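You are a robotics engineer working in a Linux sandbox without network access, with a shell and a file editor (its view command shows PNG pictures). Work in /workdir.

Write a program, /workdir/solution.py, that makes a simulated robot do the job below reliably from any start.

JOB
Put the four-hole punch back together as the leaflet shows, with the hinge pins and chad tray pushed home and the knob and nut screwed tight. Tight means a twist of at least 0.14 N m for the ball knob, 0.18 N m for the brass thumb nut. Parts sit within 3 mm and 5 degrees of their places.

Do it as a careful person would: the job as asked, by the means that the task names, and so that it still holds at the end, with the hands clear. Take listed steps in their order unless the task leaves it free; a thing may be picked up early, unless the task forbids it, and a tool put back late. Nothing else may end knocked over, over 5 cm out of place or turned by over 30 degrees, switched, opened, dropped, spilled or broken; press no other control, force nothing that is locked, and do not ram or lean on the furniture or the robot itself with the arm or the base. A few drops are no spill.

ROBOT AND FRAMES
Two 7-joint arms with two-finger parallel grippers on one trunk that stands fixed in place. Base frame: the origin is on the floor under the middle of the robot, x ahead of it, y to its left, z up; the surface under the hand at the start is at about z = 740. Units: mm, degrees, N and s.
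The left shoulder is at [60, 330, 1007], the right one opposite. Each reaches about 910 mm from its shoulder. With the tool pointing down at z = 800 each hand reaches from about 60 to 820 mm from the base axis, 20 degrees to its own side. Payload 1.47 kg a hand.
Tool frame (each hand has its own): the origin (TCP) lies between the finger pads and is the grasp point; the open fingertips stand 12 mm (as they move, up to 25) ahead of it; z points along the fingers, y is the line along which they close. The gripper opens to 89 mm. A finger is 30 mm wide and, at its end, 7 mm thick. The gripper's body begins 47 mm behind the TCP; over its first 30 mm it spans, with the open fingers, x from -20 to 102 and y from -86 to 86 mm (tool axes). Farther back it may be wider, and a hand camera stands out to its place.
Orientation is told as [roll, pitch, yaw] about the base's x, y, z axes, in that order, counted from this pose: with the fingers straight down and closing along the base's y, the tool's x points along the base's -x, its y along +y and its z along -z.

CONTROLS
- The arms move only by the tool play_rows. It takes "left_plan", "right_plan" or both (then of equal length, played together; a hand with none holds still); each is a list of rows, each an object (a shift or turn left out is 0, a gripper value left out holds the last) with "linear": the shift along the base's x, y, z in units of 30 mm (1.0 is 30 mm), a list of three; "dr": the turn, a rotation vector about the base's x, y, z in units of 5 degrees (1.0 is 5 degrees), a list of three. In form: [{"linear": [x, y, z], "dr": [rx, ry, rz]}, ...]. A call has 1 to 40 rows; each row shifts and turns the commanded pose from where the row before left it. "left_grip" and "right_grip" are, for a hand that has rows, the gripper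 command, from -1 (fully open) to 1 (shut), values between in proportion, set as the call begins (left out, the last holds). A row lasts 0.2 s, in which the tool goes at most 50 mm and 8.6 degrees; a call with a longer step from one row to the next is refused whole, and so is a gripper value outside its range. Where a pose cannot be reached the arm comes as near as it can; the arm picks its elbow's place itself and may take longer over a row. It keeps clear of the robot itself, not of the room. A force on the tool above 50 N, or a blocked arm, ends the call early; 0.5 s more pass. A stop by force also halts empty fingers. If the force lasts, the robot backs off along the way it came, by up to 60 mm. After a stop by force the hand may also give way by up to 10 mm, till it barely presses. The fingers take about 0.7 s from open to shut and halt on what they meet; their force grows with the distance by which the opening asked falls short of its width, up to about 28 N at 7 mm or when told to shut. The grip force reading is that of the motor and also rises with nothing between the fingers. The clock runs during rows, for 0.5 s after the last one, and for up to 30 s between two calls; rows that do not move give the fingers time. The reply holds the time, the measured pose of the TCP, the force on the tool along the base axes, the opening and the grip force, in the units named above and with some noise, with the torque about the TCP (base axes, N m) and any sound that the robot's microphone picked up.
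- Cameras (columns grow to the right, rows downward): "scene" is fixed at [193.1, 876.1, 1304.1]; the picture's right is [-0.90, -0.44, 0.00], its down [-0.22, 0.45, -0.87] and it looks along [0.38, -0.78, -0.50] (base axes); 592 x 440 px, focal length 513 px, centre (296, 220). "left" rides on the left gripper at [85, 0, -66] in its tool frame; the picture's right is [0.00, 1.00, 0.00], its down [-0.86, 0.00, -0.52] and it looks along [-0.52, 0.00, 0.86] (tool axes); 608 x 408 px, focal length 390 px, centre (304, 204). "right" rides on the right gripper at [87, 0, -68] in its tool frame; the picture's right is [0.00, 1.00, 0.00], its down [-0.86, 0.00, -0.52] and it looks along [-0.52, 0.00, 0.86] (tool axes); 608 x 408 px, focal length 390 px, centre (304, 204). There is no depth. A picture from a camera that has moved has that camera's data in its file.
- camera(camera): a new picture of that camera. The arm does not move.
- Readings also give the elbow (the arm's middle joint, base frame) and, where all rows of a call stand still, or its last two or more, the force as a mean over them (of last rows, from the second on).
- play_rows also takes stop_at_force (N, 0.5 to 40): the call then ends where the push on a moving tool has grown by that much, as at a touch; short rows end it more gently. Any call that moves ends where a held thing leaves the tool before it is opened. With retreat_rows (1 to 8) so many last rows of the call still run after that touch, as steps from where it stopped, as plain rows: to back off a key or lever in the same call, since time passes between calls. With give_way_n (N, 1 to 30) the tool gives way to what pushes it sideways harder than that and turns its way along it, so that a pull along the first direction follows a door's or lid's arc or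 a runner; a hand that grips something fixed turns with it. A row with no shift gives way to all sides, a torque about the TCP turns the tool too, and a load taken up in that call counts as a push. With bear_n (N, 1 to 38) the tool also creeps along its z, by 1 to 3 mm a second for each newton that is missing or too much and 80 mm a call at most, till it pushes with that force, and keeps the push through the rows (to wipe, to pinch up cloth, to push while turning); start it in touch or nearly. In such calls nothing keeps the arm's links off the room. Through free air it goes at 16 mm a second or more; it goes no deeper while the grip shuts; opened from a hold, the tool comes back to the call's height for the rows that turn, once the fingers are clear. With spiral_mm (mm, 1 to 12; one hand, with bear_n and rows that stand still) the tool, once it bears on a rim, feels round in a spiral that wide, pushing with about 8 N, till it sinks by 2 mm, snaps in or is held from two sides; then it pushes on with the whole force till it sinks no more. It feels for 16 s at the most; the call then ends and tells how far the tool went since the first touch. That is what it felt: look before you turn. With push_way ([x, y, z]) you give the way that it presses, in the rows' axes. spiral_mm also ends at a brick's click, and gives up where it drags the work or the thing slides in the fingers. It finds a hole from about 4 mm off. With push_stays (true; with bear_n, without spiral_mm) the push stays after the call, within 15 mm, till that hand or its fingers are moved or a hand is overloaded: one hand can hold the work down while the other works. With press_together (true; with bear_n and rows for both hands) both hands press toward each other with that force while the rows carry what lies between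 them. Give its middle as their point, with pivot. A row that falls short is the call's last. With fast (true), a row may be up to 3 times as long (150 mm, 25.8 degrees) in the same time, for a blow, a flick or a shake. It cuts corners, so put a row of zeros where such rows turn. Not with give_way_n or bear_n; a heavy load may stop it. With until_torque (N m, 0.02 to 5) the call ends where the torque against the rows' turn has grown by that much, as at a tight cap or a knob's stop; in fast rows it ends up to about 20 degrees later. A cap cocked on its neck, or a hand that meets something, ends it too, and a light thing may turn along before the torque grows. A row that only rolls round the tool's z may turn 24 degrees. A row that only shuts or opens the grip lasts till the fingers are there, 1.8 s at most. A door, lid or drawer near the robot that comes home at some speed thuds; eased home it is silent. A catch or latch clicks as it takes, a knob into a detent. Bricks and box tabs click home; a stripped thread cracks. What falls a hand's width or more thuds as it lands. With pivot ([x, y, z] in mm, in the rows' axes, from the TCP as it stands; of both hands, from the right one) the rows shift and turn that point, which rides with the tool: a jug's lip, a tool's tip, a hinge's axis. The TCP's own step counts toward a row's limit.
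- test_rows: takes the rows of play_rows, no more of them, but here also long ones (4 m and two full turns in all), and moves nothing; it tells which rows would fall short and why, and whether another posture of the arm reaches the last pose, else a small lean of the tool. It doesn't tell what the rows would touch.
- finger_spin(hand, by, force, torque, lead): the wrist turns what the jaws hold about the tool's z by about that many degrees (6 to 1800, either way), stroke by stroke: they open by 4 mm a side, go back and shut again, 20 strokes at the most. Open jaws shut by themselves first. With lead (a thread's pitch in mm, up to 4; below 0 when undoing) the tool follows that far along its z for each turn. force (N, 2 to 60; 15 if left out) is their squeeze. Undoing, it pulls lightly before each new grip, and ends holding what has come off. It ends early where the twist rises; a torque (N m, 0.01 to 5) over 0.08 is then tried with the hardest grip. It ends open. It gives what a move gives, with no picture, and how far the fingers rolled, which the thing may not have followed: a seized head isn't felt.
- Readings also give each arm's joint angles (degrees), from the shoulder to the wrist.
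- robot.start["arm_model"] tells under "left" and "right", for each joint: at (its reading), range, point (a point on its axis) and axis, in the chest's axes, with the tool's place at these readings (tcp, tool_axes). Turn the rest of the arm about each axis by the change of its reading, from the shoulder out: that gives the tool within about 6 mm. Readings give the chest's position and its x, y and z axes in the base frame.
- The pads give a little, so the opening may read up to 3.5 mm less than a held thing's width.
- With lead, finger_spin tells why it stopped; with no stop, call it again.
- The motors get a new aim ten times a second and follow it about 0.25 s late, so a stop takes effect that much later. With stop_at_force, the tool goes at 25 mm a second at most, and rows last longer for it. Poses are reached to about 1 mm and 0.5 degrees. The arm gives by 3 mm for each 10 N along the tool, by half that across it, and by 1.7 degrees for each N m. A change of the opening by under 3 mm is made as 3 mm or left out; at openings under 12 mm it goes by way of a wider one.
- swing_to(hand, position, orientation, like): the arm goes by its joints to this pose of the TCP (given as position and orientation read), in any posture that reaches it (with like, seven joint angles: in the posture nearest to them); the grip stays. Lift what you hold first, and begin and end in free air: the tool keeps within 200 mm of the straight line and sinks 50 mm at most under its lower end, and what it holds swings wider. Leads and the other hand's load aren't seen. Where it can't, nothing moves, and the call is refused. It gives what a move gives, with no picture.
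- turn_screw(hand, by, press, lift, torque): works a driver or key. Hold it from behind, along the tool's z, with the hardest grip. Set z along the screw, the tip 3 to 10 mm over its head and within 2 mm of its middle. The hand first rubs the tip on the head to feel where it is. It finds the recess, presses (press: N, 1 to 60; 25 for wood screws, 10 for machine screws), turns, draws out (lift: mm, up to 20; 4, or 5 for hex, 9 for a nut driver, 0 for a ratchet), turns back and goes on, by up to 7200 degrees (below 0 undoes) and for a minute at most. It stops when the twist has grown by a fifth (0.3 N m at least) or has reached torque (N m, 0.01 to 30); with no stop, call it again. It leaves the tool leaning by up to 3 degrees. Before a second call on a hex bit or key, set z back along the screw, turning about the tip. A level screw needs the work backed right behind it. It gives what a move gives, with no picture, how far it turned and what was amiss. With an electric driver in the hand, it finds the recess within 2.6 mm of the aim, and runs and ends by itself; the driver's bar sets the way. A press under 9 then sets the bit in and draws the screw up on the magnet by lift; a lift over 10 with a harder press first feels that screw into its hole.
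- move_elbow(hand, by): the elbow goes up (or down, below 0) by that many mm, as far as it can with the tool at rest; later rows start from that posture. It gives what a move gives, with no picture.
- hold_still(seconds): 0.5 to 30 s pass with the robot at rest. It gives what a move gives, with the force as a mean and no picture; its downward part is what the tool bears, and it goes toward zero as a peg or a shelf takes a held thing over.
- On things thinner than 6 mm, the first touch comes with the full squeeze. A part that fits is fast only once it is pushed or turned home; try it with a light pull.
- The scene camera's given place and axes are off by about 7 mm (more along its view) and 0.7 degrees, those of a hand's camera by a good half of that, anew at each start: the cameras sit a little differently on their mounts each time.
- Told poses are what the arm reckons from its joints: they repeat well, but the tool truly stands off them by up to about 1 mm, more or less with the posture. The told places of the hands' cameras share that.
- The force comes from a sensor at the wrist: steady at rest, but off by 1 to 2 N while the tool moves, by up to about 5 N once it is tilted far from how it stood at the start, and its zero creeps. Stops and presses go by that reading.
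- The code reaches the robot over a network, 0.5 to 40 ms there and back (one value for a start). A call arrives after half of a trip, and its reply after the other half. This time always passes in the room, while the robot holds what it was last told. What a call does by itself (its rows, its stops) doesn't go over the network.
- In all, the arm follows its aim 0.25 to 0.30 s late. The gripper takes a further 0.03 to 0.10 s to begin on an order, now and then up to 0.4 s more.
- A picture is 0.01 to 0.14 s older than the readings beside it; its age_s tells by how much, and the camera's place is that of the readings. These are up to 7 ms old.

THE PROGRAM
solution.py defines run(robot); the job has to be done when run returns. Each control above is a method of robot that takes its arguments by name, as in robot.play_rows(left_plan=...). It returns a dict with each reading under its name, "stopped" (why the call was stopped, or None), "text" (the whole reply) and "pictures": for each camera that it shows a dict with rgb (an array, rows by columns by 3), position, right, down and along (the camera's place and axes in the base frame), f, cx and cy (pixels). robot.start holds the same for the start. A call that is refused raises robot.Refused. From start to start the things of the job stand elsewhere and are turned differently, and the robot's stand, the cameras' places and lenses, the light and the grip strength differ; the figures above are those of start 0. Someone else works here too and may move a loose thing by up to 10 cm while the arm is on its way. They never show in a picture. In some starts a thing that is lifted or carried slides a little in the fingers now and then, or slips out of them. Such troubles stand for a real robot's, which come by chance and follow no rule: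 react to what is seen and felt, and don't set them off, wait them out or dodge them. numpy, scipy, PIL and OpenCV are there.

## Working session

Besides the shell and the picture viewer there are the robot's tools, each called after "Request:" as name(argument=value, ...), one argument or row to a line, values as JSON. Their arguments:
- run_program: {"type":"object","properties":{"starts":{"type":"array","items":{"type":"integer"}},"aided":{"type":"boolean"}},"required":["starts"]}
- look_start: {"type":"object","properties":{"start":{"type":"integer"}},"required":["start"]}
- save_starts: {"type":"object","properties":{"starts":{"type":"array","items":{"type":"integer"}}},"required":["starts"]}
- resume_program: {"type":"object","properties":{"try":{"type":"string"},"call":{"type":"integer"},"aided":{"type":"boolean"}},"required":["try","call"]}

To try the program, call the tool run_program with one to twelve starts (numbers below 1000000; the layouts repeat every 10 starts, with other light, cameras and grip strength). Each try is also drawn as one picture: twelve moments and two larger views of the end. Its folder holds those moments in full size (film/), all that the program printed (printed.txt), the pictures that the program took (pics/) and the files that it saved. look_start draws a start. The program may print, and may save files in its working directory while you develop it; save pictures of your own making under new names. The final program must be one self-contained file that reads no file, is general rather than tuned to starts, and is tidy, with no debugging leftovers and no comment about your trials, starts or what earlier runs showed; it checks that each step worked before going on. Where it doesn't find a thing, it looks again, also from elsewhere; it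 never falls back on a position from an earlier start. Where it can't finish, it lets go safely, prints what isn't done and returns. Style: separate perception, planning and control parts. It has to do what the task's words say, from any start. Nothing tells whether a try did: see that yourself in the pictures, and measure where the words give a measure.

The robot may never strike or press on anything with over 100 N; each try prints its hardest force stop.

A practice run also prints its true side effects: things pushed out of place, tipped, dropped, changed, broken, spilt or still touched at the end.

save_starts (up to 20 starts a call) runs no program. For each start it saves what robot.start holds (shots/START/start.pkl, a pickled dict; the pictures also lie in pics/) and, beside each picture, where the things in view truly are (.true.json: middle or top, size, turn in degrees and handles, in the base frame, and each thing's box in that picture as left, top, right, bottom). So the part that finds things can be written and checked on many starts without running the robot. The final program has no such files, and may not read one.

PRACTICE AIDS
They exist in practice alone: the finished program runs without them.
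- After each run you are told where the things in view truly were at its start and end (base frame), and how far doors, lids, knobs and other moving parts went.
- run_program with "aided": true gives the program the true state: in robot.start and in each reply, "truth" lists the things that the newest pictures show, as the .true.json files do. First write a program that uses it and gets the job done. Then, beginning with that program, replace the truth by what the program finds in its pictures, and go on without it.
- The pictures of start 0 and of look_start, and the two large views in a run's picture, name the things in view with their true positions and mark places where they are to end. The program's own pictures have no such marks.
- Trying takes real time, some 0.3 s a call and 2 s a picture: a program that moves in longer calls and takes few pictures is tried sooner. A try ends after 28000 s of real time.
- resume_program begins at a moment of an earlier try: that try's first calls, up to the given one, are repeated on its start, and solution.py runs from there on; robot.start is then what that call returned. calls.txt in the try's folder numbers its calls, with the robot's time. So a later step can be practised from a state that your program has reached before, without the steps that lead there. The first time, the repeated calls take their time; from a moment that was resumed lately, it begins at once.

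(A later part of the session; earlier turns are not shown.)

```bash
cd /workdir/dev; cat src/35_plan.py; cat t25.py; cat t18.py
```

```text
# ======================================================================================
# Planning: grasps, viewpoints and routes
# ======================================================================================

Grasp = namedtuple("Grasp", "cost held width pinch")
Transfer = namedtuple("Transfer", "cost arm grasp pick opening put rest")
Wrench = namedtuple("Wrench", "arm tool stroke")

# back: the shift to where the part comes from; sight: the way in which the camera had best
# look; coaxial: the hand has to be on the part's axis; cants: how far the fingers may lean
# sideways against the part's faces, which is harmless as long as the part is loose.
Goal = namedtuple("Goal", "pose back sight coaxial cants", defaults=(None, False, (0,)))

AWKWARD = 20.0  # no stance of higher cost is used
RELEASE_PLAY = 7.0
HOVER = 8.0
LIFT = 55.0  # clears every loose part, also one that has been moved unseen
DOORSTEP = 52.0  # from the bed to where the tray can be set down clear of the knob
TRAY_LEFT_OUT = 36.0  # the knob is in the hand's way from there on, unless it only pushes


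@lru_cache(maxsize=None)
def grasps(kind):
    """The ways to hold a part, the plainest first.

    `held` is the part's pose in the tool's frame, and `pinch` where the pads touch it.
    """
    result = []
    for rank, (grip, width, depth) in enumerate(kind.grips):
        for flip, lean, aside, share in itertools.product(
                (0,) if kind.round else (0, 180), range(-180, 180, 10),
                (0, -6, 6, -11, 11, -13.5, 13.5), (1, 0.55)):
            pinch = frame(aside, 0, fingertip(width) - share * depth)
            held = pinch @ inverse(grip @ tool_pose((0, 0, 0), flip, lean))
            cost = rank + min(abs(lean), 60) / 20 + (aside / 9) ** 2 + 3 * (1 - share)
            result.append(Grasp(cost, held, width, pinch))
    return sorted(result, key=first)


class Site:
    """The stances, or tool poses, in which the hands could hold a thing at a goal.

    `bounds` holds the least cost for each arm and grasp. Nearness to other things is slow
    to reckon, so it is counted in only for those that are asked for.
    """

    def __init__(self, planner, thing, goal, rest=None):
        self.planner, self.thing, self.goal, self.rest = planner, thing, goal, rest
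        self.grasps, self.chosen = grasps(thing.kind), {}
        plainness, held, widths, pinch = map(np.array, zip(*self.grasps))
        square = goal.pose @ np.array(thing.kind.twins) @ np.linalg.inv(held)[:, None]
        usable = (np.abs(square[..., 2, 1]) < 0.03) & (square[..., 2, 2] < -0.42)
        if goal.coaxial:
            usable[(held[:, 2, 2] > -0.999) | (np.abs(held[:, 0, 3]) > 0.1)] = False
        index = np.nonzero(usable)[0]
        tools = np.vstack([square[usable] @ (pinch @ frame(roll=cant) @ np.linalg.inv(pinch))[index]
                           for cant in goal.cants])
        cant, index = np.repeat(np.abs(goal.cants), len(index)), np.tile(index, len(goal.cants))
        cost = plainness[index] / 2 + cant / 2 + (angle_between(tools[:, :3, 2], -UP) / 30) ** 2
        if goal.sight is not None:
            cost += (wrap(bearing(-tools[:, :3, 0]) - bearing(goal.sight)) / 70) ** 2
        for width in set(widths):
            cost[(widths[index] == width) & (planner.headroom(tools, width) < 1 + cant / 7)] = np.inf
        self.tools, self.index, self.costs = tools, index, []
        self.bounds = np.full((len(planner.arms), len(self.grasps)), np.inf)
        for arm, bounds in zip(planner.arms, self.bounds):
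            strain = np.maximum(*map(arm.reach.strain, (tools, shifted(tools, goal.back))))
            self.costs.append(cost + strain + arm.reluctance(tools)
                              + beyond(arm.reach.posture(tools).twist, 0) / 200 + 0.15 * arm.parked)
            np.minimum.at(bounds, index, np.where(self.costs[-1] < AWKWARD, self.costs[-1], np.inf))

    def choose(self, hand, number):
        """Finds the best clear stance, and the opening for it, for that arm and grasp."""
        arm, back, costs = self.planner.arms[hand], self.goal.back, self.costs[hand]
        grasp, least, best = self.grasps[number], AWKWARD, None
        if gap_between(self.thing.shape, grasp.held, fingers(round(grasp.width + 6)), np.eye(4), 2) > 1.2:
            for i in sorted(np.flatnonzero(self.index == number), key=costs.item):
                for play, cost in ((8, costs[i] + 0.5), (16, costs[i])) if self.rest else (
                        (RELEASE_PLAY, costs[i]),):
                    gap = 9.0
                    for shift in (0, back / 2, back, back + 30 * UP):
                        if costs[i] + crowding(gap) < least:
                            gap = self.planner.clearance(arm, shifted(self.tools[i], shift),
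                                                         grasp.width + play, gap, self.thing)
                    if cost + crowding(gap) < least:
                        least, best = cost + crowding(gap), (self.tools[i], grasp.width + play)
                    elif costs[i] + crowding(gap) >= least:
                        break
        self.chosen[hand, number] = best
        self.bounds[hand, number] = least if best else np.inf

    def leg_to(self, other):
        """The best transfer, with one hand and one grasp, to the other site, or None."""
        while True:
            totals = self.bounds + other.bounds
            key = hand, number = np.unravel_index(totals.argmin(), totals.shape)
            unchecked = [site for site in (self, other) if key not in site.chosen]
            if totals[key] == np.inf:
                return None
            if not unchecked:
                return Transfer(totals[key], self.planner.arms[hand], self.grasps[number],
                                *self.chosen[key], other.chosen[key][0], other.rest)
            unchecked[0].choose(hand, number)


def crowding(gap):
    """The cost of passing other things so closely."""
    return (9 - gap) ** 2 / 16 if gap > 1.2 else np.inf


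class Planner:
    """Chooses poses that are in reach, and clear of the scene and of the other, parked hand."""

    def __init__(self, scene, arms):
        self.scene, self.arms = scene, arms

    def admits(self, arm, tool):
        """Whether the hand can let go of its load at that pose."""
        opening = arm.opening + RELEASE_PLAY
        return (arm.reach.passable(tool) and tool[2, 2] < -0.4 and self.headroom(tool, opening) > -1
                and self.clearance(arm, tool, opening, 1, arm.load) > -1)

    def clearance(self, arm, tool, opening, limit, skip=None):
        """How far the hand and its load stay from everything else, up to the limit."""
        own = [(fingers(round(opening)), tool), (HAND, tool)]
        if arm.load and arm.load is not skip:
            own.append((arm.load.shape, tool @ arm.held))
        limit = min(limit, *(self.scene.wall_gap(*body) for body in own))
        obstacles = [(thing.shape, thing.pose) for thing in self.scene.things if thing is not skip]
        obstacles += [(HAND, other.berth) for other in self.arms if other is not arm]
        for body, obstacle in itertools.product(own, obstacles):
            limit = gap_between(*body, *obstacle, limit)
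            if limit <= 0:
                break
        return limit

    def clear_above(self, arm, tool, margin):
        return all(self.clearance(arm, shifted(tool, z * UP), arm.opening, margin) >= margin
                   for z in (0, 25, 50, 75))

    def headroom(self, tool, opening, arm=None):
        """The height over the table of the fingers, of the hand less a margin, and of any load."""
        bodies = [(fingers(round(opening)), tool), (HAND, shifted(tool, -8 * UP))]
        if arm and arm.load:
            bodies.append((arm.load.shape, tool @ arm.held))
        return np.min([(pose[..., 2, :3] @ shape.corners.T).min(-1) + pose[..., 2, 3]
                       for shape, pose in bodies], axis=0) - self.scene.table

    def goal_of(self, seat):
        bed = self.scene.bed.pose
        way = bed[:3, :3] @ seat.way
        out = TRAY_LEFT_OUT * (seat.kind is TRAY)
        return Goal(shifted(self.scene.pose_of(seat), -out * way), (out - seat.depth - HOVER) * way,
                    bed[:3, 0] if way[2] < -0.5 else way, seat.kind in (KNOB, NUT))

    def doorstep(self, seat):
        """The goal on the table from which the tray is led into its slot."""
        return Goal(self.scene.pose_of(seat) @ frame(-seat.depth - DOORSTEP, 0, -SLOT_FLOOR),
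                    LIFT * UP)

    def free_spots(self, thing, count=6):
        """Points on the table with room round them, well apart; those for both hands first."""
        others = [other for other in self.scene.things if other is not thing]
        spots, chosen = [], []
        for point in grid(330, 20) + [400, 0, self.scene.table]:
            if self.scene.in_the_open(point[None], 70):
                column = [point + 8 * UP, point + 70 * UP]
                room = min(other.shape.gap(carry(inverse(other.pose), column), thing.shape.radius + 35)
                           for other in others)
                spots.append((np.hypot(point[0] - 420, point[1]) / 5 - room, point))
        for _, point in sorted(spots, key=first):
            if all(np.linalg.norm(point - other) > 70 for other in chosen):
                chosen.append(point)
        return chosen[:count]

    def halts(self, thing):
        """Sites on the table where the thing could be set down and taken anew."""
        steady = thing.kind.rests[1:] if thing.kind is PIN else thing.kind.rests
        for point, rest in itertools.product(self.free_spots(thing), steady):
            for yaw in range(0, 1 if rest.round else 360, 45):
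                there = Thing(thing.kind, frame(*point, yaw=yaw) @ rest.pose)
                if all(there.gap_to(other, 10) >= 10
                       for other in self.scene.things if other is not thing):
                    yield Site(self, thing, Goal(there.pose, LIFT * UP), rest)

    def transfer(self, thing, goal, budget, halts=()):
        """The first leg of the best way for the thing to the goal, with the whole way's cost.

        Legs are taken to be clear until they lie on the cheapest way and are looked into.
        """
        cants = (0,) if thing.kind.large else (0, 7, -7)
        sites = [Site(self, thing, Goal(thing.pose, LIFT * UP, cants=cants), thing.rest),
                 Site(self, thing, goal), *halts]
        bounds = np.array([site.bounds for site in sites])
        weights, changed, legs = np.zeros((len(sites), len(sites))), range(len(sites)), {}
        while True:
            for i in changed:
                bounds[i] = sites[i].bounds
                weights[i] = weights[:, i] = 1 + (bounds + bounds[i]).min(axis=(1, 2))
            costs, onward = dijkstra(weights, indices=1, return_predecessors=True)
            if costs[0] > budget:
                return None
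            here = 0
            while here != 1 and (here, onward[here]) in legs:
                here = onward[here]
            if here == 1:
                return legs[0, onward[0]]._replace(cost=costs[0])
            changed = here, onward[here]
            legs[changed] = sites[here].leg_to(sites[onward[here]])

    def put_aside(self, arm):
        """A pose on the table for the load, in which it rests the way that it did before."""
        resting = shifted(arm.source, [*-arm.source[:2, 3], -self.scene.table])
        options = []
        for point, yaw in itertools.product(self.free_spots(arm.load), range(0, 360, 30)):
            pose = frame(*point, yaw=yaw) @ resting
            tool = pose @ inverse(arm.grasp.held)
            cost = arm.reach.strain(shifted(tool, LIFT * UP)) + arm.reluctance(tool)
            cost -= self.clearance(arm, tool, arm.opening + RELEASE_PLAY, 12)
            options.append((cost + arm.reach.posture(tool).twist / 200, pose))
        return min(options, key=first)[1]

    def wrench(self, axis, opening, thing):
        """The arm, and its pose at the start of the longest stroke round an upright axis."""
        tools = [tool_pose(axis, -yaw) for yaw in range(0, 360, 5)]
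        options = []
        for arm in self.arms:
            free = [15 < arm.reach.posture(tool).twist < 320 and arm.reach.strain(tool) < np.inf
                    and self.clearance(arm, tool, opening, 3, thing) >= 3 for tool in tools]
            for i, tool in enumerate(tools):
                stroke = 5 * (len(list(itertools.takewhile(bool, (free * 2)[i:i + 36]))) - 1)
                merit = (stroke * (0.7 if arm.parked else 1)
                         - abs(arm.reach.posture(tool).twist - 170) / 100)
                options.append((merit, Wrench(arm, tool, stroke)))
        best = max(options, key=first)[1]
        return best if best.stroke >= 15 else None

    def prod(self, point, way, skip):
        """The arm and the tool pose that push a point level, with the corner of shut fingers."""
        options = []
        for arm, tilt, sense in itertools.product(self.arms, (30, 34, 38), (1, -1)):
            tool = tool_pose((0, 0, 0), bearing(sense * way), -sense * tilt)
            tool[:3, 3] = point - carry(tool, (-16 * sense, 0, fingertip(0)))
            gap = self.clearance(arm, tool, 0, 9, skip)
            cost = arm.reach.strain(shifted(tool, -50 * way)) + (9 - gap) ** 2 / 16
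            if gap > 1 and self.headroom(tool, 0) > 1 and cost < np.inf:
                options.append((cost + np.linalg.norm(turn_between(arm.aim, tool)) / 90, arm, tool))
        return min(options, key=first)[1:] if options else (None, None)

    def overlook(self, arm, tool, point):
        """A pose near the given one, turned alike, whose camera looks steeply down at the point."""
        for share, rise in itertools.product((1, 0.6, 0), (0, 20, 40, 65)):
            eye = shifted(tool, rise * UP) @ arm.camera.mount
            ray = eye[:3, :3] @ [0, -0.3, 1]
            spot = eye[:3, 3] + ray * (point[2] - eye[2, 3]) / ray[2]
            pose = shifted(tool, rise * UP + share * (point - spot))
            if arm.reach.strain(pose) < np.inf and self.clear_above(arm, pose, 8):
                return pose
        return tool

    def vantage(self, point, span, pitch=15.0, yaw=None, arms=None):
        """The arm and the tool pose from which a camera best sees the point from so far away."""
        options = []
        for arm, turn, tilt in itertools.product(arms or self.arms, range(-180, 180, 15),
                                                 range(-30, 31, 5)):
            tool = tool_pose((0, 0, 0), turn, tilt)
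            tool[:3, 3] = point - carry(tool @ arm.camera.mount, (0, 0, span))
            cost = arm.reach.strain(tool) + arm.reluctance(tool) + abs(tilt - pitch) / 10
            cost += arm.reach.posture(tool).twist / 90 if yaw is None else abs(wrap(turn - yaw)) / 30
            options.append((cost, arm, tool))
        for cost, arm, tool in sorted(options, key=first):
            if cost < np.inf and self.clearance(arm, tool, 89, 25) >= 25:
                return arm, tool
        return None, None

    def route(self, arm, goal):
        """Poses that lead the hand up, across and down to the goal, or None."""
        start = arm.aim
        inward = (arm.reach.shoulder + [330, 0, 0] - (start[:3, 3] + goal[:3, 3]) / 2) * [1, 0, 0]
        lowest = max(min(start[2, 3], goal[2, 3]), *(
            pose[2, 3] + LIFT - 3 - self.headroom(pose, arm.opening, arm) for pose in (start, goal)))
        ways = sorted(itertools.product((0, 0.5, 1), (0, 12, 30, 55, 85, 120, 160, 200, 250)),
                      key=lambda way: 80 * way[0] + way[1])
        for margin, detour, rise in itertools.chain(*(
                [(margin, *way) for way in ways] for margin in (14, 5, 1))):
            height = lowest + rise
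            above = [shifted(pose, max(height - pose[2, 3], 0) * UP) for pose in (start, goal)]
            poses = [above[0], *(shifted(pose, detour * inward) for pose in above if detour),
                     above[1]]
            steps = above + list(arm.reach.path(above[0], arm.last_joint, poses[1:], 15))
            if (all(map(arm.reach.passable, steps))
                    and all(self.clearance(arm, step, arm.opening, margin) >= margin
                            for step in steps)):
                return poses + [goal]
        return None


exec(open('/workdir/dev/lab.py').read())
# plan chains from every rest
Arm.pose=property(lambda a:a.aim); Arm.opening=89; Arm.last_joint=-100
S=pickle.load(open(glob.glob('/workdir/runs/027_start74*')[0]+'/states.pkl','rb'))
def d(p): return '%s%.0f(w%.0f p%.0f>%.0f)'%(p.arm.name[0],p.cost,p.grasp.width,tool_angles(p.pick)[1],tool_angles(p.put)[1])
for lab in sys.argv[1:]:
    seat=[s for s in leaflet() if s.name==lab][0]
    for i,rest in enumerate(seat.kind.rests):
        if not i: continue
        j=restore(None,S[lab]); goal=j.planner.goal_of(seat); th=j.scene.loose(seat.kind)[0]; th.rest=rest; th.pose=frame(*j.planner.free_spots(th)[1],yaw=20)@rest.pose; o=[]; t=time.time()
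        for _ in range(4):
            try: s=j.choose([th],goal)[1]
            except Trouble: o.append(None); break
            o.append(d(s))
            if not s.rest: break
            o[-1]+='=>%d'%seat.kind.rests.index(s.rest); th.pose=s.put@s.grasp.held; th.rest=s.rest
        print(lab,i,o,round(time.time()-t),flush=True)
exec(open('/workdir/dev/lab.py').read())
st=pickle.load(open(glob.glob(f'/workdir/runs/{sys.argv[1]}*')[0]+'/states.pkl','rb'))[sys.argv[2]]; j=restore(None,st)
Arm.pose=property(lambda a:a.aim); Arm.opening=89; Arm.last_joint=-100
seat=[s for s in leaflet() if s.name not in j.done][0]; goal=j.planner.goal_of(seat)
def d(p): return p and (round(p.cost,1),p.arm.name,p.pick[:3,3],tool_angles(p.pick),p.put[:3,3],tool_angles(p.put),p.grasp.width)
for th in j.scene.loose(seat.kind):
    t=time.time(); p=j.choose([th],goal)[1]; print(seat.name,th.centre,th.kind.rests.index(th.rest),d(p),p.rest and th.kind.rests.index(p.rest),round(time.time()-t,1))
```

```bash
cd /workdir/dev; cat src/50_job.py src/60_run.py
```

```text
# ======================================================================================
# Control: getting about and looking round
# ======================================================================================

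class Surveyor:
    """Moves the hands through free air, one at a time, and keeps the scene up to date."""

    def __init__(self, robot):
        self.link = Link(robot)
        self.arms = [Arm(self.link, name) for name in ("right", "left")]
        self.scene = self.planner = None
        self.focus = None  # where the hands last worked

    def go(self, arm, pose, rest=2):
        for other in self.arms:
            if other is not arm:
                self.park(other)
        self.travel(arm, pose, rest)

    def travel(self, arm, pose, rest):
        arm.raise_elbow()
        for last_try in (False, True):
            poses = self.planner.route(arm, pose) if self.planner else [pose]
            if poses and (last_try or arm.could_follow(poses)):
                arm.parked = False
                return arm.move(*poses, rest=rest)
            if not last_try and (poses or self.planner.clear_above(arm, arm.aim, 1)):
                arm.untangle()
        arm.give_up("has no clear way", pose)

    def park(self, arm):
        if not arm.parked:
            self.travel(arm, arm.berth, 0)
            arm.parked = True

    def look_at(self, point, span, **wishes):
        """A list with a view of the point, or an empty one if no camera can get there."""
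        arm, tool = self.planner.vantage(point, span, **wishes)
        if arm is None:
            return []
        self.go(arm, tool)
        if arm.opening < 80:
            arm.open_to(89)
        return [arm.look()]

    def begin_scene(self, bed):
        self.scene = Scene(Thing(BED, bed, BED.rests[0]))
        self.planner = Planner(self.scene, self.arms)

    def explore(self):
        """Finds the bed, corrects the cameras by it, and finds all else on the table."""
        views = []
        for x, y in ((420, 110), (380, 260), (480, 40)):
            for arm in reversed(self.arms):
                self.go(arm, tool_pose((x, y * arm.reach.side, 1040), 0, 15))
                views.append(arm.look())
                views[-1].learn_table()
            bed = spot_bed(views, USUAL_TABLE)
            if bed is None:
                continue
            self.begin_scene(bed)
            self.scene.things.append(Thing(STAND, bed @ frame(60)))
            close = []
            for arm in self.arms:
                close += self.views_of_bed(arm)
                views += self.views_of_table(arm)
            bed = calibrate(close, BED.shape, bed)
            if edge_score(BED.shape, bed, close) > 0.42:
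                self.begin_scene(bed)
                return self.scene.update(views + close[::3], bed[:3, 3], np.array([380, 660]))
        raise Lost("the bed is not to be seen")

    def views_of_bed(self, arm):
        side, bed = arm.reach.side, self.scene.bed.pose
        for y, span, yaw, pitch in ((60, 330, 0, 5), (80, 260, 50, 10), (90, 240, 0, -15)):
            yield from self.look_at(carry(bed, (0, side * y, 30)), span, pitch=pitch,
                                    yaw=side * yaw, arms=[arm])

    def views_of_table(self, arm):
        side, bed = arm.reach.side, self.scene.bed.pose
        for x, y in ((-170, 110), (0, 200), (100, 290), (90, 450), (-170, 400)):
            yield from self.look_at(carry(bed, (x, side * y, 0)), 400, arms=[arm])

    def nearer_arm(self, point):
        return min(self.arms, key=lambda arm: np.linalg.norm(point - arm.reach.shoulder))

    def survey(self, point):
        """Looks at the table round a point from three sides."""
        point = np.array([point[0], point[1], self.scene.table])
        arm = self.nearer_arm(point)
        ahead = bearing(point - arm.reach.shoulder)
        views = []
        for turn, pitch in ((10, 20), (40, 0), (110, 5)):
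            views += self.look_at(point, 340, pitch=pitch, yaw=ahead + arm.reach.side * turn,
                                  arms=[arm])
        if views:
            self.scene.update(views, point, 220)
            for kind in self.scene.missing():
                self.scene.look_for(kind, views, point, 220)

    def find(self, kind):
        """The loose parts of that kind; searches the whole table if none is known."""
        for x, y in ((-130, 0), (-130, 240), (80, 260), (80, 460), (-130, 480), (-280, 240),
                     (-280, 0), (-280, -240), (-130, -240), (80, -260), (80, -460), (-130, -480)):
            if self.scene.loose(kind):
                break
            self.survey(carry(self.scene.bed.pose, (x, y, 0)))
        if not self.scene.loose(kind):
            raise Lost(f"no loose {kind.name} is to be seen")
        # Seats are filled from the right, so parts far from the left arm are used up first.
        return sorted(self.scene.loose(kind), key=lambda thing: (
            thing.spot[2, 3] < self.scene.table + 1,
            -np.linalg.norm(thing.centre - self.arms[1].reach.shoulder)))


# ======================================================================================
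# Control: taking and setting down parts
# ======================================================================================

class Handler(Surveyor):
    """Picks parts up, sets them down, and gets out of trouble."""

    def fetch(self, kind, goal):
        """Takes a part in a grasp that suits the goal, if need be by way of the table."""
        for _ in range(6):
            thing, plan = self.choose(self.find(kind), goal)
            self.pick(thing, plan)
            if plan.rest is None:
                return plan
            self.set_down(plan.arm, plan.put @ plan.grasp.held, plan.rest)
        raise Trouble(f"the {kind.name} does not come to lie well")

    def choose(self, things, goal):
        """The first of the things that is easy to bring to the goal, or else the easiest."""
        options = []
        for thing in things:
            plan = self.planner.transfer(thing, goal, HOPELESS)
            if plan and plan.cost < EASY:
                return thing, plan
            options.append((plan.cost if plan else HOPELESS, thing))
        for _, thing in sorted(options, key=first):
            plan = self.planner.transfer(thing, goal, HOPELESS, self.planner.halts(thing))
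            if plan:
                return thing, plan
        self.focus = things[0].centre
        raise Trouble(f"no hand can bring the {things[0].kind.name} there")

    def pick(self, thing, plan):
        """Looks at the part from close by, and grips it."""
        arm, offset = plan.arm, inverse(thing.pose) @ plan.pick
        self.focus = thing.centre
        arm.open_to(plan.opening)
        above = shifted(plan.pick, (120 if thing.kind.large else LIFT) * UP)
        self.go(arm, self.planner.overlook(arm, above, thing.centre))
        if not self.scene.confirms(thing, arm.look()):
            raise Trouble(f"the {thing.kind.name} is not where it was")
        tool = thing.pose @ offset
        self.approach(arm, shifted(tool, 30 * UP), rest=0)
        if arm.feel(tool, 5, 5):
            raise Trouble("the fingers met something")
        error = inverse(arm.pose) @ tool
        arm.open_to(0)
        if not -4 < arm.opening - plan.grasp.width < 2:
            arm.open_to(plan.opening)
            raise Trouble(f"the fingers missed the {thing.kind.name}")
        self.scene.things.remove(thing)
        arm.load, arm.source, arm.way_out = thing, tool @ plan.grasp.held, None
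        error = frame(error[0, 3], 0, error[2, 3], pitch=np.degrees(error[0, 2]))
        arm.grasp, arm.held = plan.grasp, error @ plan.grasp.held
        return plan

    def approach(self, arm, pose, rest=2):
        """Goes to where close work begins, and notes that as the way out of it."""
        self.go(arm, pose, rest)
        arm.way_out = pose

    def withdraw(self, arm):
        pose, arm.way_out = arm.way_out, None
        if pose is not None:
            arm.move(pose, stride=15, rest=2)

    def study_load(self, arm):
        """Finds how the load sits in the fingers; gives the view."""
        view = arm.look()
        arm.held = self.scene.fit_load(arm.load, arm.held, arm.grasp.pinch, view)
        return view

    def set_down(self, arm, pose, rest):
        """Carries the load to that pose on the table, and leaves it there."""
        arm.lift()
        tool = pose @ inverse(arm.grasp.held)
        self.approach(arm, shifted(tool, LIFT * UP))
        self.study_load(arm)
        if self.planner.admits(arm, pose @ inverse(arm.held)):
            tool = pose @ inverse(arm.held)
            arm.move(shifted(tool, LIFT * UP), shifted(tool, 20 * UP))
        arm.feel(shifted(tool, -12 * UP), 4, 2.5)
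        thing = self.let_go(arm, pose)
        thing.rest, self.focus = rest, thing.centre
        self.withdraw(arm)

    def let_go(self, arm, pose):
        arm.open_to(arm.opening + RELEASE_PLAY + 1)
        thing, arm.load = arm.load, None
        thing.pose = pose
        self.scene.things.append(thing)
        return thing

    def empty_hands(self):
        """Backs out of close work, and sets down whatever is still held."""
        for arm in self.arms:
            if arm.load and not arm.holds():
                arm.load, self.focus = None, arm.pose[:3, 3]
            self.withdraw(arm)
            if arm.load:
                self.set_down(arm, self.planner.put_aside(arm), arm.load.rest)

    def take_stock(self):
        """Looks at the place where things went wrong, and on the bed for what is missing."""
        if self.scene.bed.evidence < 0.05:
            self.scene.follow_bed([view for arm in self.arms for view in self.views_of_bed(arm)])
        self.survey(self.focus)
        for y in (-80, 80):
            if self.scene.missing():
                self.survey(carry(self.scene.bed.pose, (-20, y, 0)))

    def stand_down(self):
        """Ends with both hands empty and away from the work."""
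        for _ in range(3):
            with contextlib.suppress(Trouble):
                self.empty_hands()
                for arm in self.arms:
                    self.park(arm)
                return


# ======================================================================================
# Control: the steps of the leaflet
# ======================================================================================

EASY, HOPELESS = 12.0, 100.0  # costs of transfers
FIRM = 14.0  # N, to push a part home without pushing the bed away
THREAD = 6.4  # the knob and the nut slide down their studs to this far from home

# Where to try when a part is blocked: across and along the line on which the fingers close.
ROUND_ABOUT = ([(0, 0), (1.2, 0), (-1.2, 0)], [(0, 0), (0, 1.2), (0, -1.2)], [(2.4, 0), (-2.4, 0)])
UP_AND_DOWN = [(z, 0) for z in (0, 0.5, -0.5, 1, -1, 0.25, -0.25, 1.5, -1.5, 2, -2)]
SIDE_TO_SIDE = [(0, y) for y in (0, 1.2, -1.2, 2.4, -2.4)]


class Job(Handler):
    """Fills the seats in the order of the leaflet."""

    def __init__(self, robot):
        super().__init__(robot)
        self.done = []

    def persist(self, step):
        """Does a step, and does it over after trouble."""
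        for arm in self.arms:
            arm.setbacks.clear()
        for attempt in range(8):
            try:
                if attempt:
                    self.recover()
                return step()
            except Trouble as trouble:
                print(f"Trouble: {trouble}.")
        raise Lost("the same step failed again and again")

    def recover(self):
        """Gets ready to go on. A spring that has been knocked off is to be fitted again."""
        self.empty_hands()
        if self.focus is None:
            return
        for seat in leaflet():
            spring = seat.kind is SPRING and self.scene.fitted(seat.name)
            if (spring and np.linalg.norm((spring.centre - self.focus)[:2]) < 70
                    and not self.scene.fitted(seat.name.replace(SPRING.name, PIN.name))
                    and not self.looks_fitted(self.nearer_arm(spring.centre), seat)):
                self.scene.things.remove(spring)
                self.done.remove(seat.name)
        self.take_stock()

    def left_to_do(self):
        return [seat for seat in leaflet() if seat.name not in self.done]

    def assemble(self):
        for _ in range(2 * len(leaflet())):
            if self.left_to_do():
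                self.persist(self.fill_next)

    def fill_next(self):
        seat = self.left_to_do()[0]
        if not self.scene.fitted(seat.name):
            (self.start_tray if seat.kind is TRAY else self.install)(seat)
        if seat.kind in (KNOB, NUT):
            self.tighten(seat)
        if seat.kind is TRAY:
            self.push_tray(seat)
        self.done.append(seat.name)

    def install(self, seat):
        """Brings a part to its seat and puts it in; a knob or nut, as far as its thread."""
        goal = self.planner.goal_of(seat)
        plan = self.fetch(seat.kind, goal)
        arm, way, hover = plan.arm, -unit(goal.back), shifted(plan.put, goal.back)
        twin = inverse(goal.pose) @ plan.put @ plan.grasp.held
        proud = THREAD * goal.coaxial
        ahead = 2 * self.scene.bed.pose[:3, 0] * (seat.kind is LEVER)
        arm.lift()
        self.go(arm, self.planner.overlook(arm, hover, goal.pose[:3, 3] + goal.back / 2))
        overview = self.study_load(arm)
        for offsets in ROUND_ABOUT:
            tool = goal.pose @ twin @ inverse(arm.held)
            if not self.planner.admits(arm, tool):
                raise Trouble(f"the {seat.name} has turned too far in the fingers")
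            self.approach(arm, shifted(tool, goal.back))
            self.scene.refit(seat, [overview, self.study_load(arm)])
            if self.scene.bed.evidence < 0:
                raise Trouble("the bed is not where it was")
            pose = shifted(self.scene.pose_of(seat) @ twin, -proud * way - ahead)
            if self.insert(arm, pose @ inverse(arm.held), way, seat.depth - proud, offsets,
                           3.5 if proud else 6):
                break
            self.withdraw(arm)
        else:
            arm.setbacks.append(plan.put)
            raise Trouble(f"the {seat.name} does not go in")
        if seat.kind is HINGE_PIN:
            arm.feel(shifted(arm.aim, 25 * way), FIRM, 1.4)
        thing = self.let_go(arm, self.scene.pose_of(seat))
        thing.seat, thing.rest, self.focus = seat.name, None, thing.centre
        if seat.kind is LEVER:
            middle = shifted(arm.aim, ahead)
            arm.feel(shifted(middle, 10 * ahead), 8, 1.5)
            arm.move(middle)
        arm.way_out = shifted(arm.aim, 40 * UP)
        self.withdraw(arm)
        if not self.looks_fitted(arm, seat, proud):
            self.scene.things.remove(thing)
            raise Trouble(f"the {seat.name} is not in its seat")

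    def insert(self, arm, tool, way, depth, offsets, force, overshoot=12.0):
        """Leads the load along the way till the tool is at that pose; tells if it got there.

        Where it is blocked, it backs off and tries again, to the side to which it was
        pushed or else at the next offset.
        """
        sides = np.array([np.cross(way, tool[:3, 1]), tool[:3, 1]])
        offsets = list(np.array(offsets) @ sides)
        offset, short, free = offsets.pop(0), depth, None
        for _ in range(len(offsets) + 4):
            arm.move(shifted(tool, offset - (short + 3) * way))
            free = arm.force if free is None else free
            arm.feel(shifted(tool, offset + overshoot * way), force, 1.4)
            short = (tool[:3, 3] - arm.pose[:3, 3]) @ way
            push = sides @ (arm.force - free) @ sides
            if short < (2.5 if arm.load.kind in (SPRING, LEVER, STOP, TRAY) else 3.5):
                return True
            if np.linalg.norm(push) > 1 and overshoot:
                offset = offset + 0.8 * unit(push)
            elif offsets:
                offset = offsets.pop(0)
            else:
                break
        return False

    def looks_fitted(self, arm, seat, proud=0.0):
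        """Whether the part is seen in its seat, from where the hand is or from elsewhere."""
        middle = self.scene.fitted(seat.name).centre
        if self.scene.shows_fitted(seat, arm.look(), proud):
            return True
        return any(self.scene.shows_fitted(seat, view, proud) for yaw in (10, 60) for view in
                   self.look_at(middle, 220, pitch=0, yaw=arm.reach.side * yaw, arms=[arm]))

    def tighten(self, seat):
        """Turns the knob or nut, stroke by stroke, till it stands the full torque twice."""
        thing = self.scene.fitted(seat.name)
        grasp = grasps(seat.kind)[0]
        wide = grasp.width + RELEASE_PLAY
        plan = self.planner.wrench((thing.pose @ inverse(grasp.held))[:3, 3] + UP, wide, thing)
        if plan is None:
            raise Trouble(f"no hand can turn the {seat.name}")
        arm, tool, stroke = plan
        arm.open_to(wide)
        self.approach(arm, shifted(tool @ frame(yaw=stroke / 2), 30 * UP), rest=0)
        if arm.feel(tool @ frame(yaw=stroke / 2), 5, 5):
            raise Trouble("the fingers met something")
        arm.open_to(0)
        if abs(arm.opening - grasp.width) > 3:
            arm.open_to(wide)
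            raise Trouble(f"the fingers missed the {seat.name}")
        centred = shifted(arm.aim, (arm.pose[:3, 3] - arm.aim[:3, 3]) * [1, 1, 0])
        arm.open_to(wide)
        arm.move(centred)
        angle, turned = stroke / 2, 0
        stages = [(0.12, 22), (0.28, 2), (0.28, 2)]
        while stages and turned < 12 * 360:
            arm.roll(-angle, wide)
            torque, step = stages[0]
            angle, stopped = arm.roll(stroke, 0, step, until_torque=torque)
            turned += angle
            if stopped:
                stages.pop(0)
        arm.roll(stroke / 2 - angle, wide)
        self.withdraw(arm)
        if stages or not self.looks_fitted(arm, seat):
            raise Trouble(f"the {seat.name} does not screw home")

    def start_tray(self, seat):
        """Lays the tray before the bed, takes it anew, and leads it in corner first."""
        doorstep = self.planner.doorstep(seat)
        plan = self.fetch(TRAY, doorstep)
        self.set_down(plan.arm, doorstep.pose, TRAY.rests[0])
        goal = self.planner.goal_of(seat)
        arm, way = self.fetch(TRAY, goal).arm, -unit(goal.back)
        level = arm.load.pose[2, 3] + SLOT_FLOOR + 0.4
        self.scene.refit(seat, [arm.last_view])
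        mouth = self.scene.pose_of(seat) @ frame(-seat.depth)
        mouth[2, 3] = level

        def tool(depth, skew):
            return (mouth @ frame(seat.depth + depth, yaw=skew) @ frame(-seat.depth)
                    @ inverse(arm.held))

        arm.move(tool(-DOORSTEP, 0))
        arm.way_out = arm.aim
        for depth, skew, reach, offsets in ((3, 3, 10, UP_AND_DOWN), (16, 3, 9, SIDE_TO_SIDE),
                                            (seat.depth - TRAY_LEFT_OUT, 0, 8, SIDE_TO_SIDE)):
            if not self.insert(arm, tool(depth, skew), way, reach, offsets, 3, overshoot=0):
                raise Trouble(f"the {seat.name} does not go in")
            mouth = shifted(mouth, np.cross(way, np.cross(
                arm.aim[:3, 3] - tool(depth, skew)[:3, 3], way)))
        thing = self.let_go(arm, goal.pose)
        thing.seat, thing.rest = seat.name, None
        arm.way_out = shifted(arm.aim, -30 * way)
        self.withdraw(arm)

    def push_tray(self, seat):
        """Pushes the tray home by the end of its tab, with shut fingers."""
        tray, way = self.scene.fitted(seat.name), self.scene.bed.pose[:3, 0]
        end = carry(self.scene.pose_of(seat), (TAB_END, 0, 14))
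        arm, tool = self.planner.prod(end, way, tray)
        if arm is None:
            raise Trouble(f"no hand can push the {seat.name}")
        self.approach(arm, shifted(tool, -(TRAY_LEFT_OUT + 12) * way))
        arm.open_to(0)
        arm.feel(shifted(tool, 25 * way), FIRM, 2)
        short = (tool[:3, 3] - arm.pose[:3, 3]) @ way
        self.withdraw(arm)
        tray.pose = shifted(self.scene.pose_of(seat), -short * way)
        if short > 2.5 and not self.looks_fitted(arm, seat):
            raise Trouble(f"the {seat.name} does not go home")


def run(robot):
    job = Job(robot)
    try:
        job.persist(job.explore)
        job.assemble()
    except Lost as reason:
        print(f"Giving up: {reason}.")
    finally:
        job.stand_down()
        left = ", ".join(seat.name for seat in job.left_to_do())
        print(f"Not done: {left}." if left else "The punch is assembled.")
```

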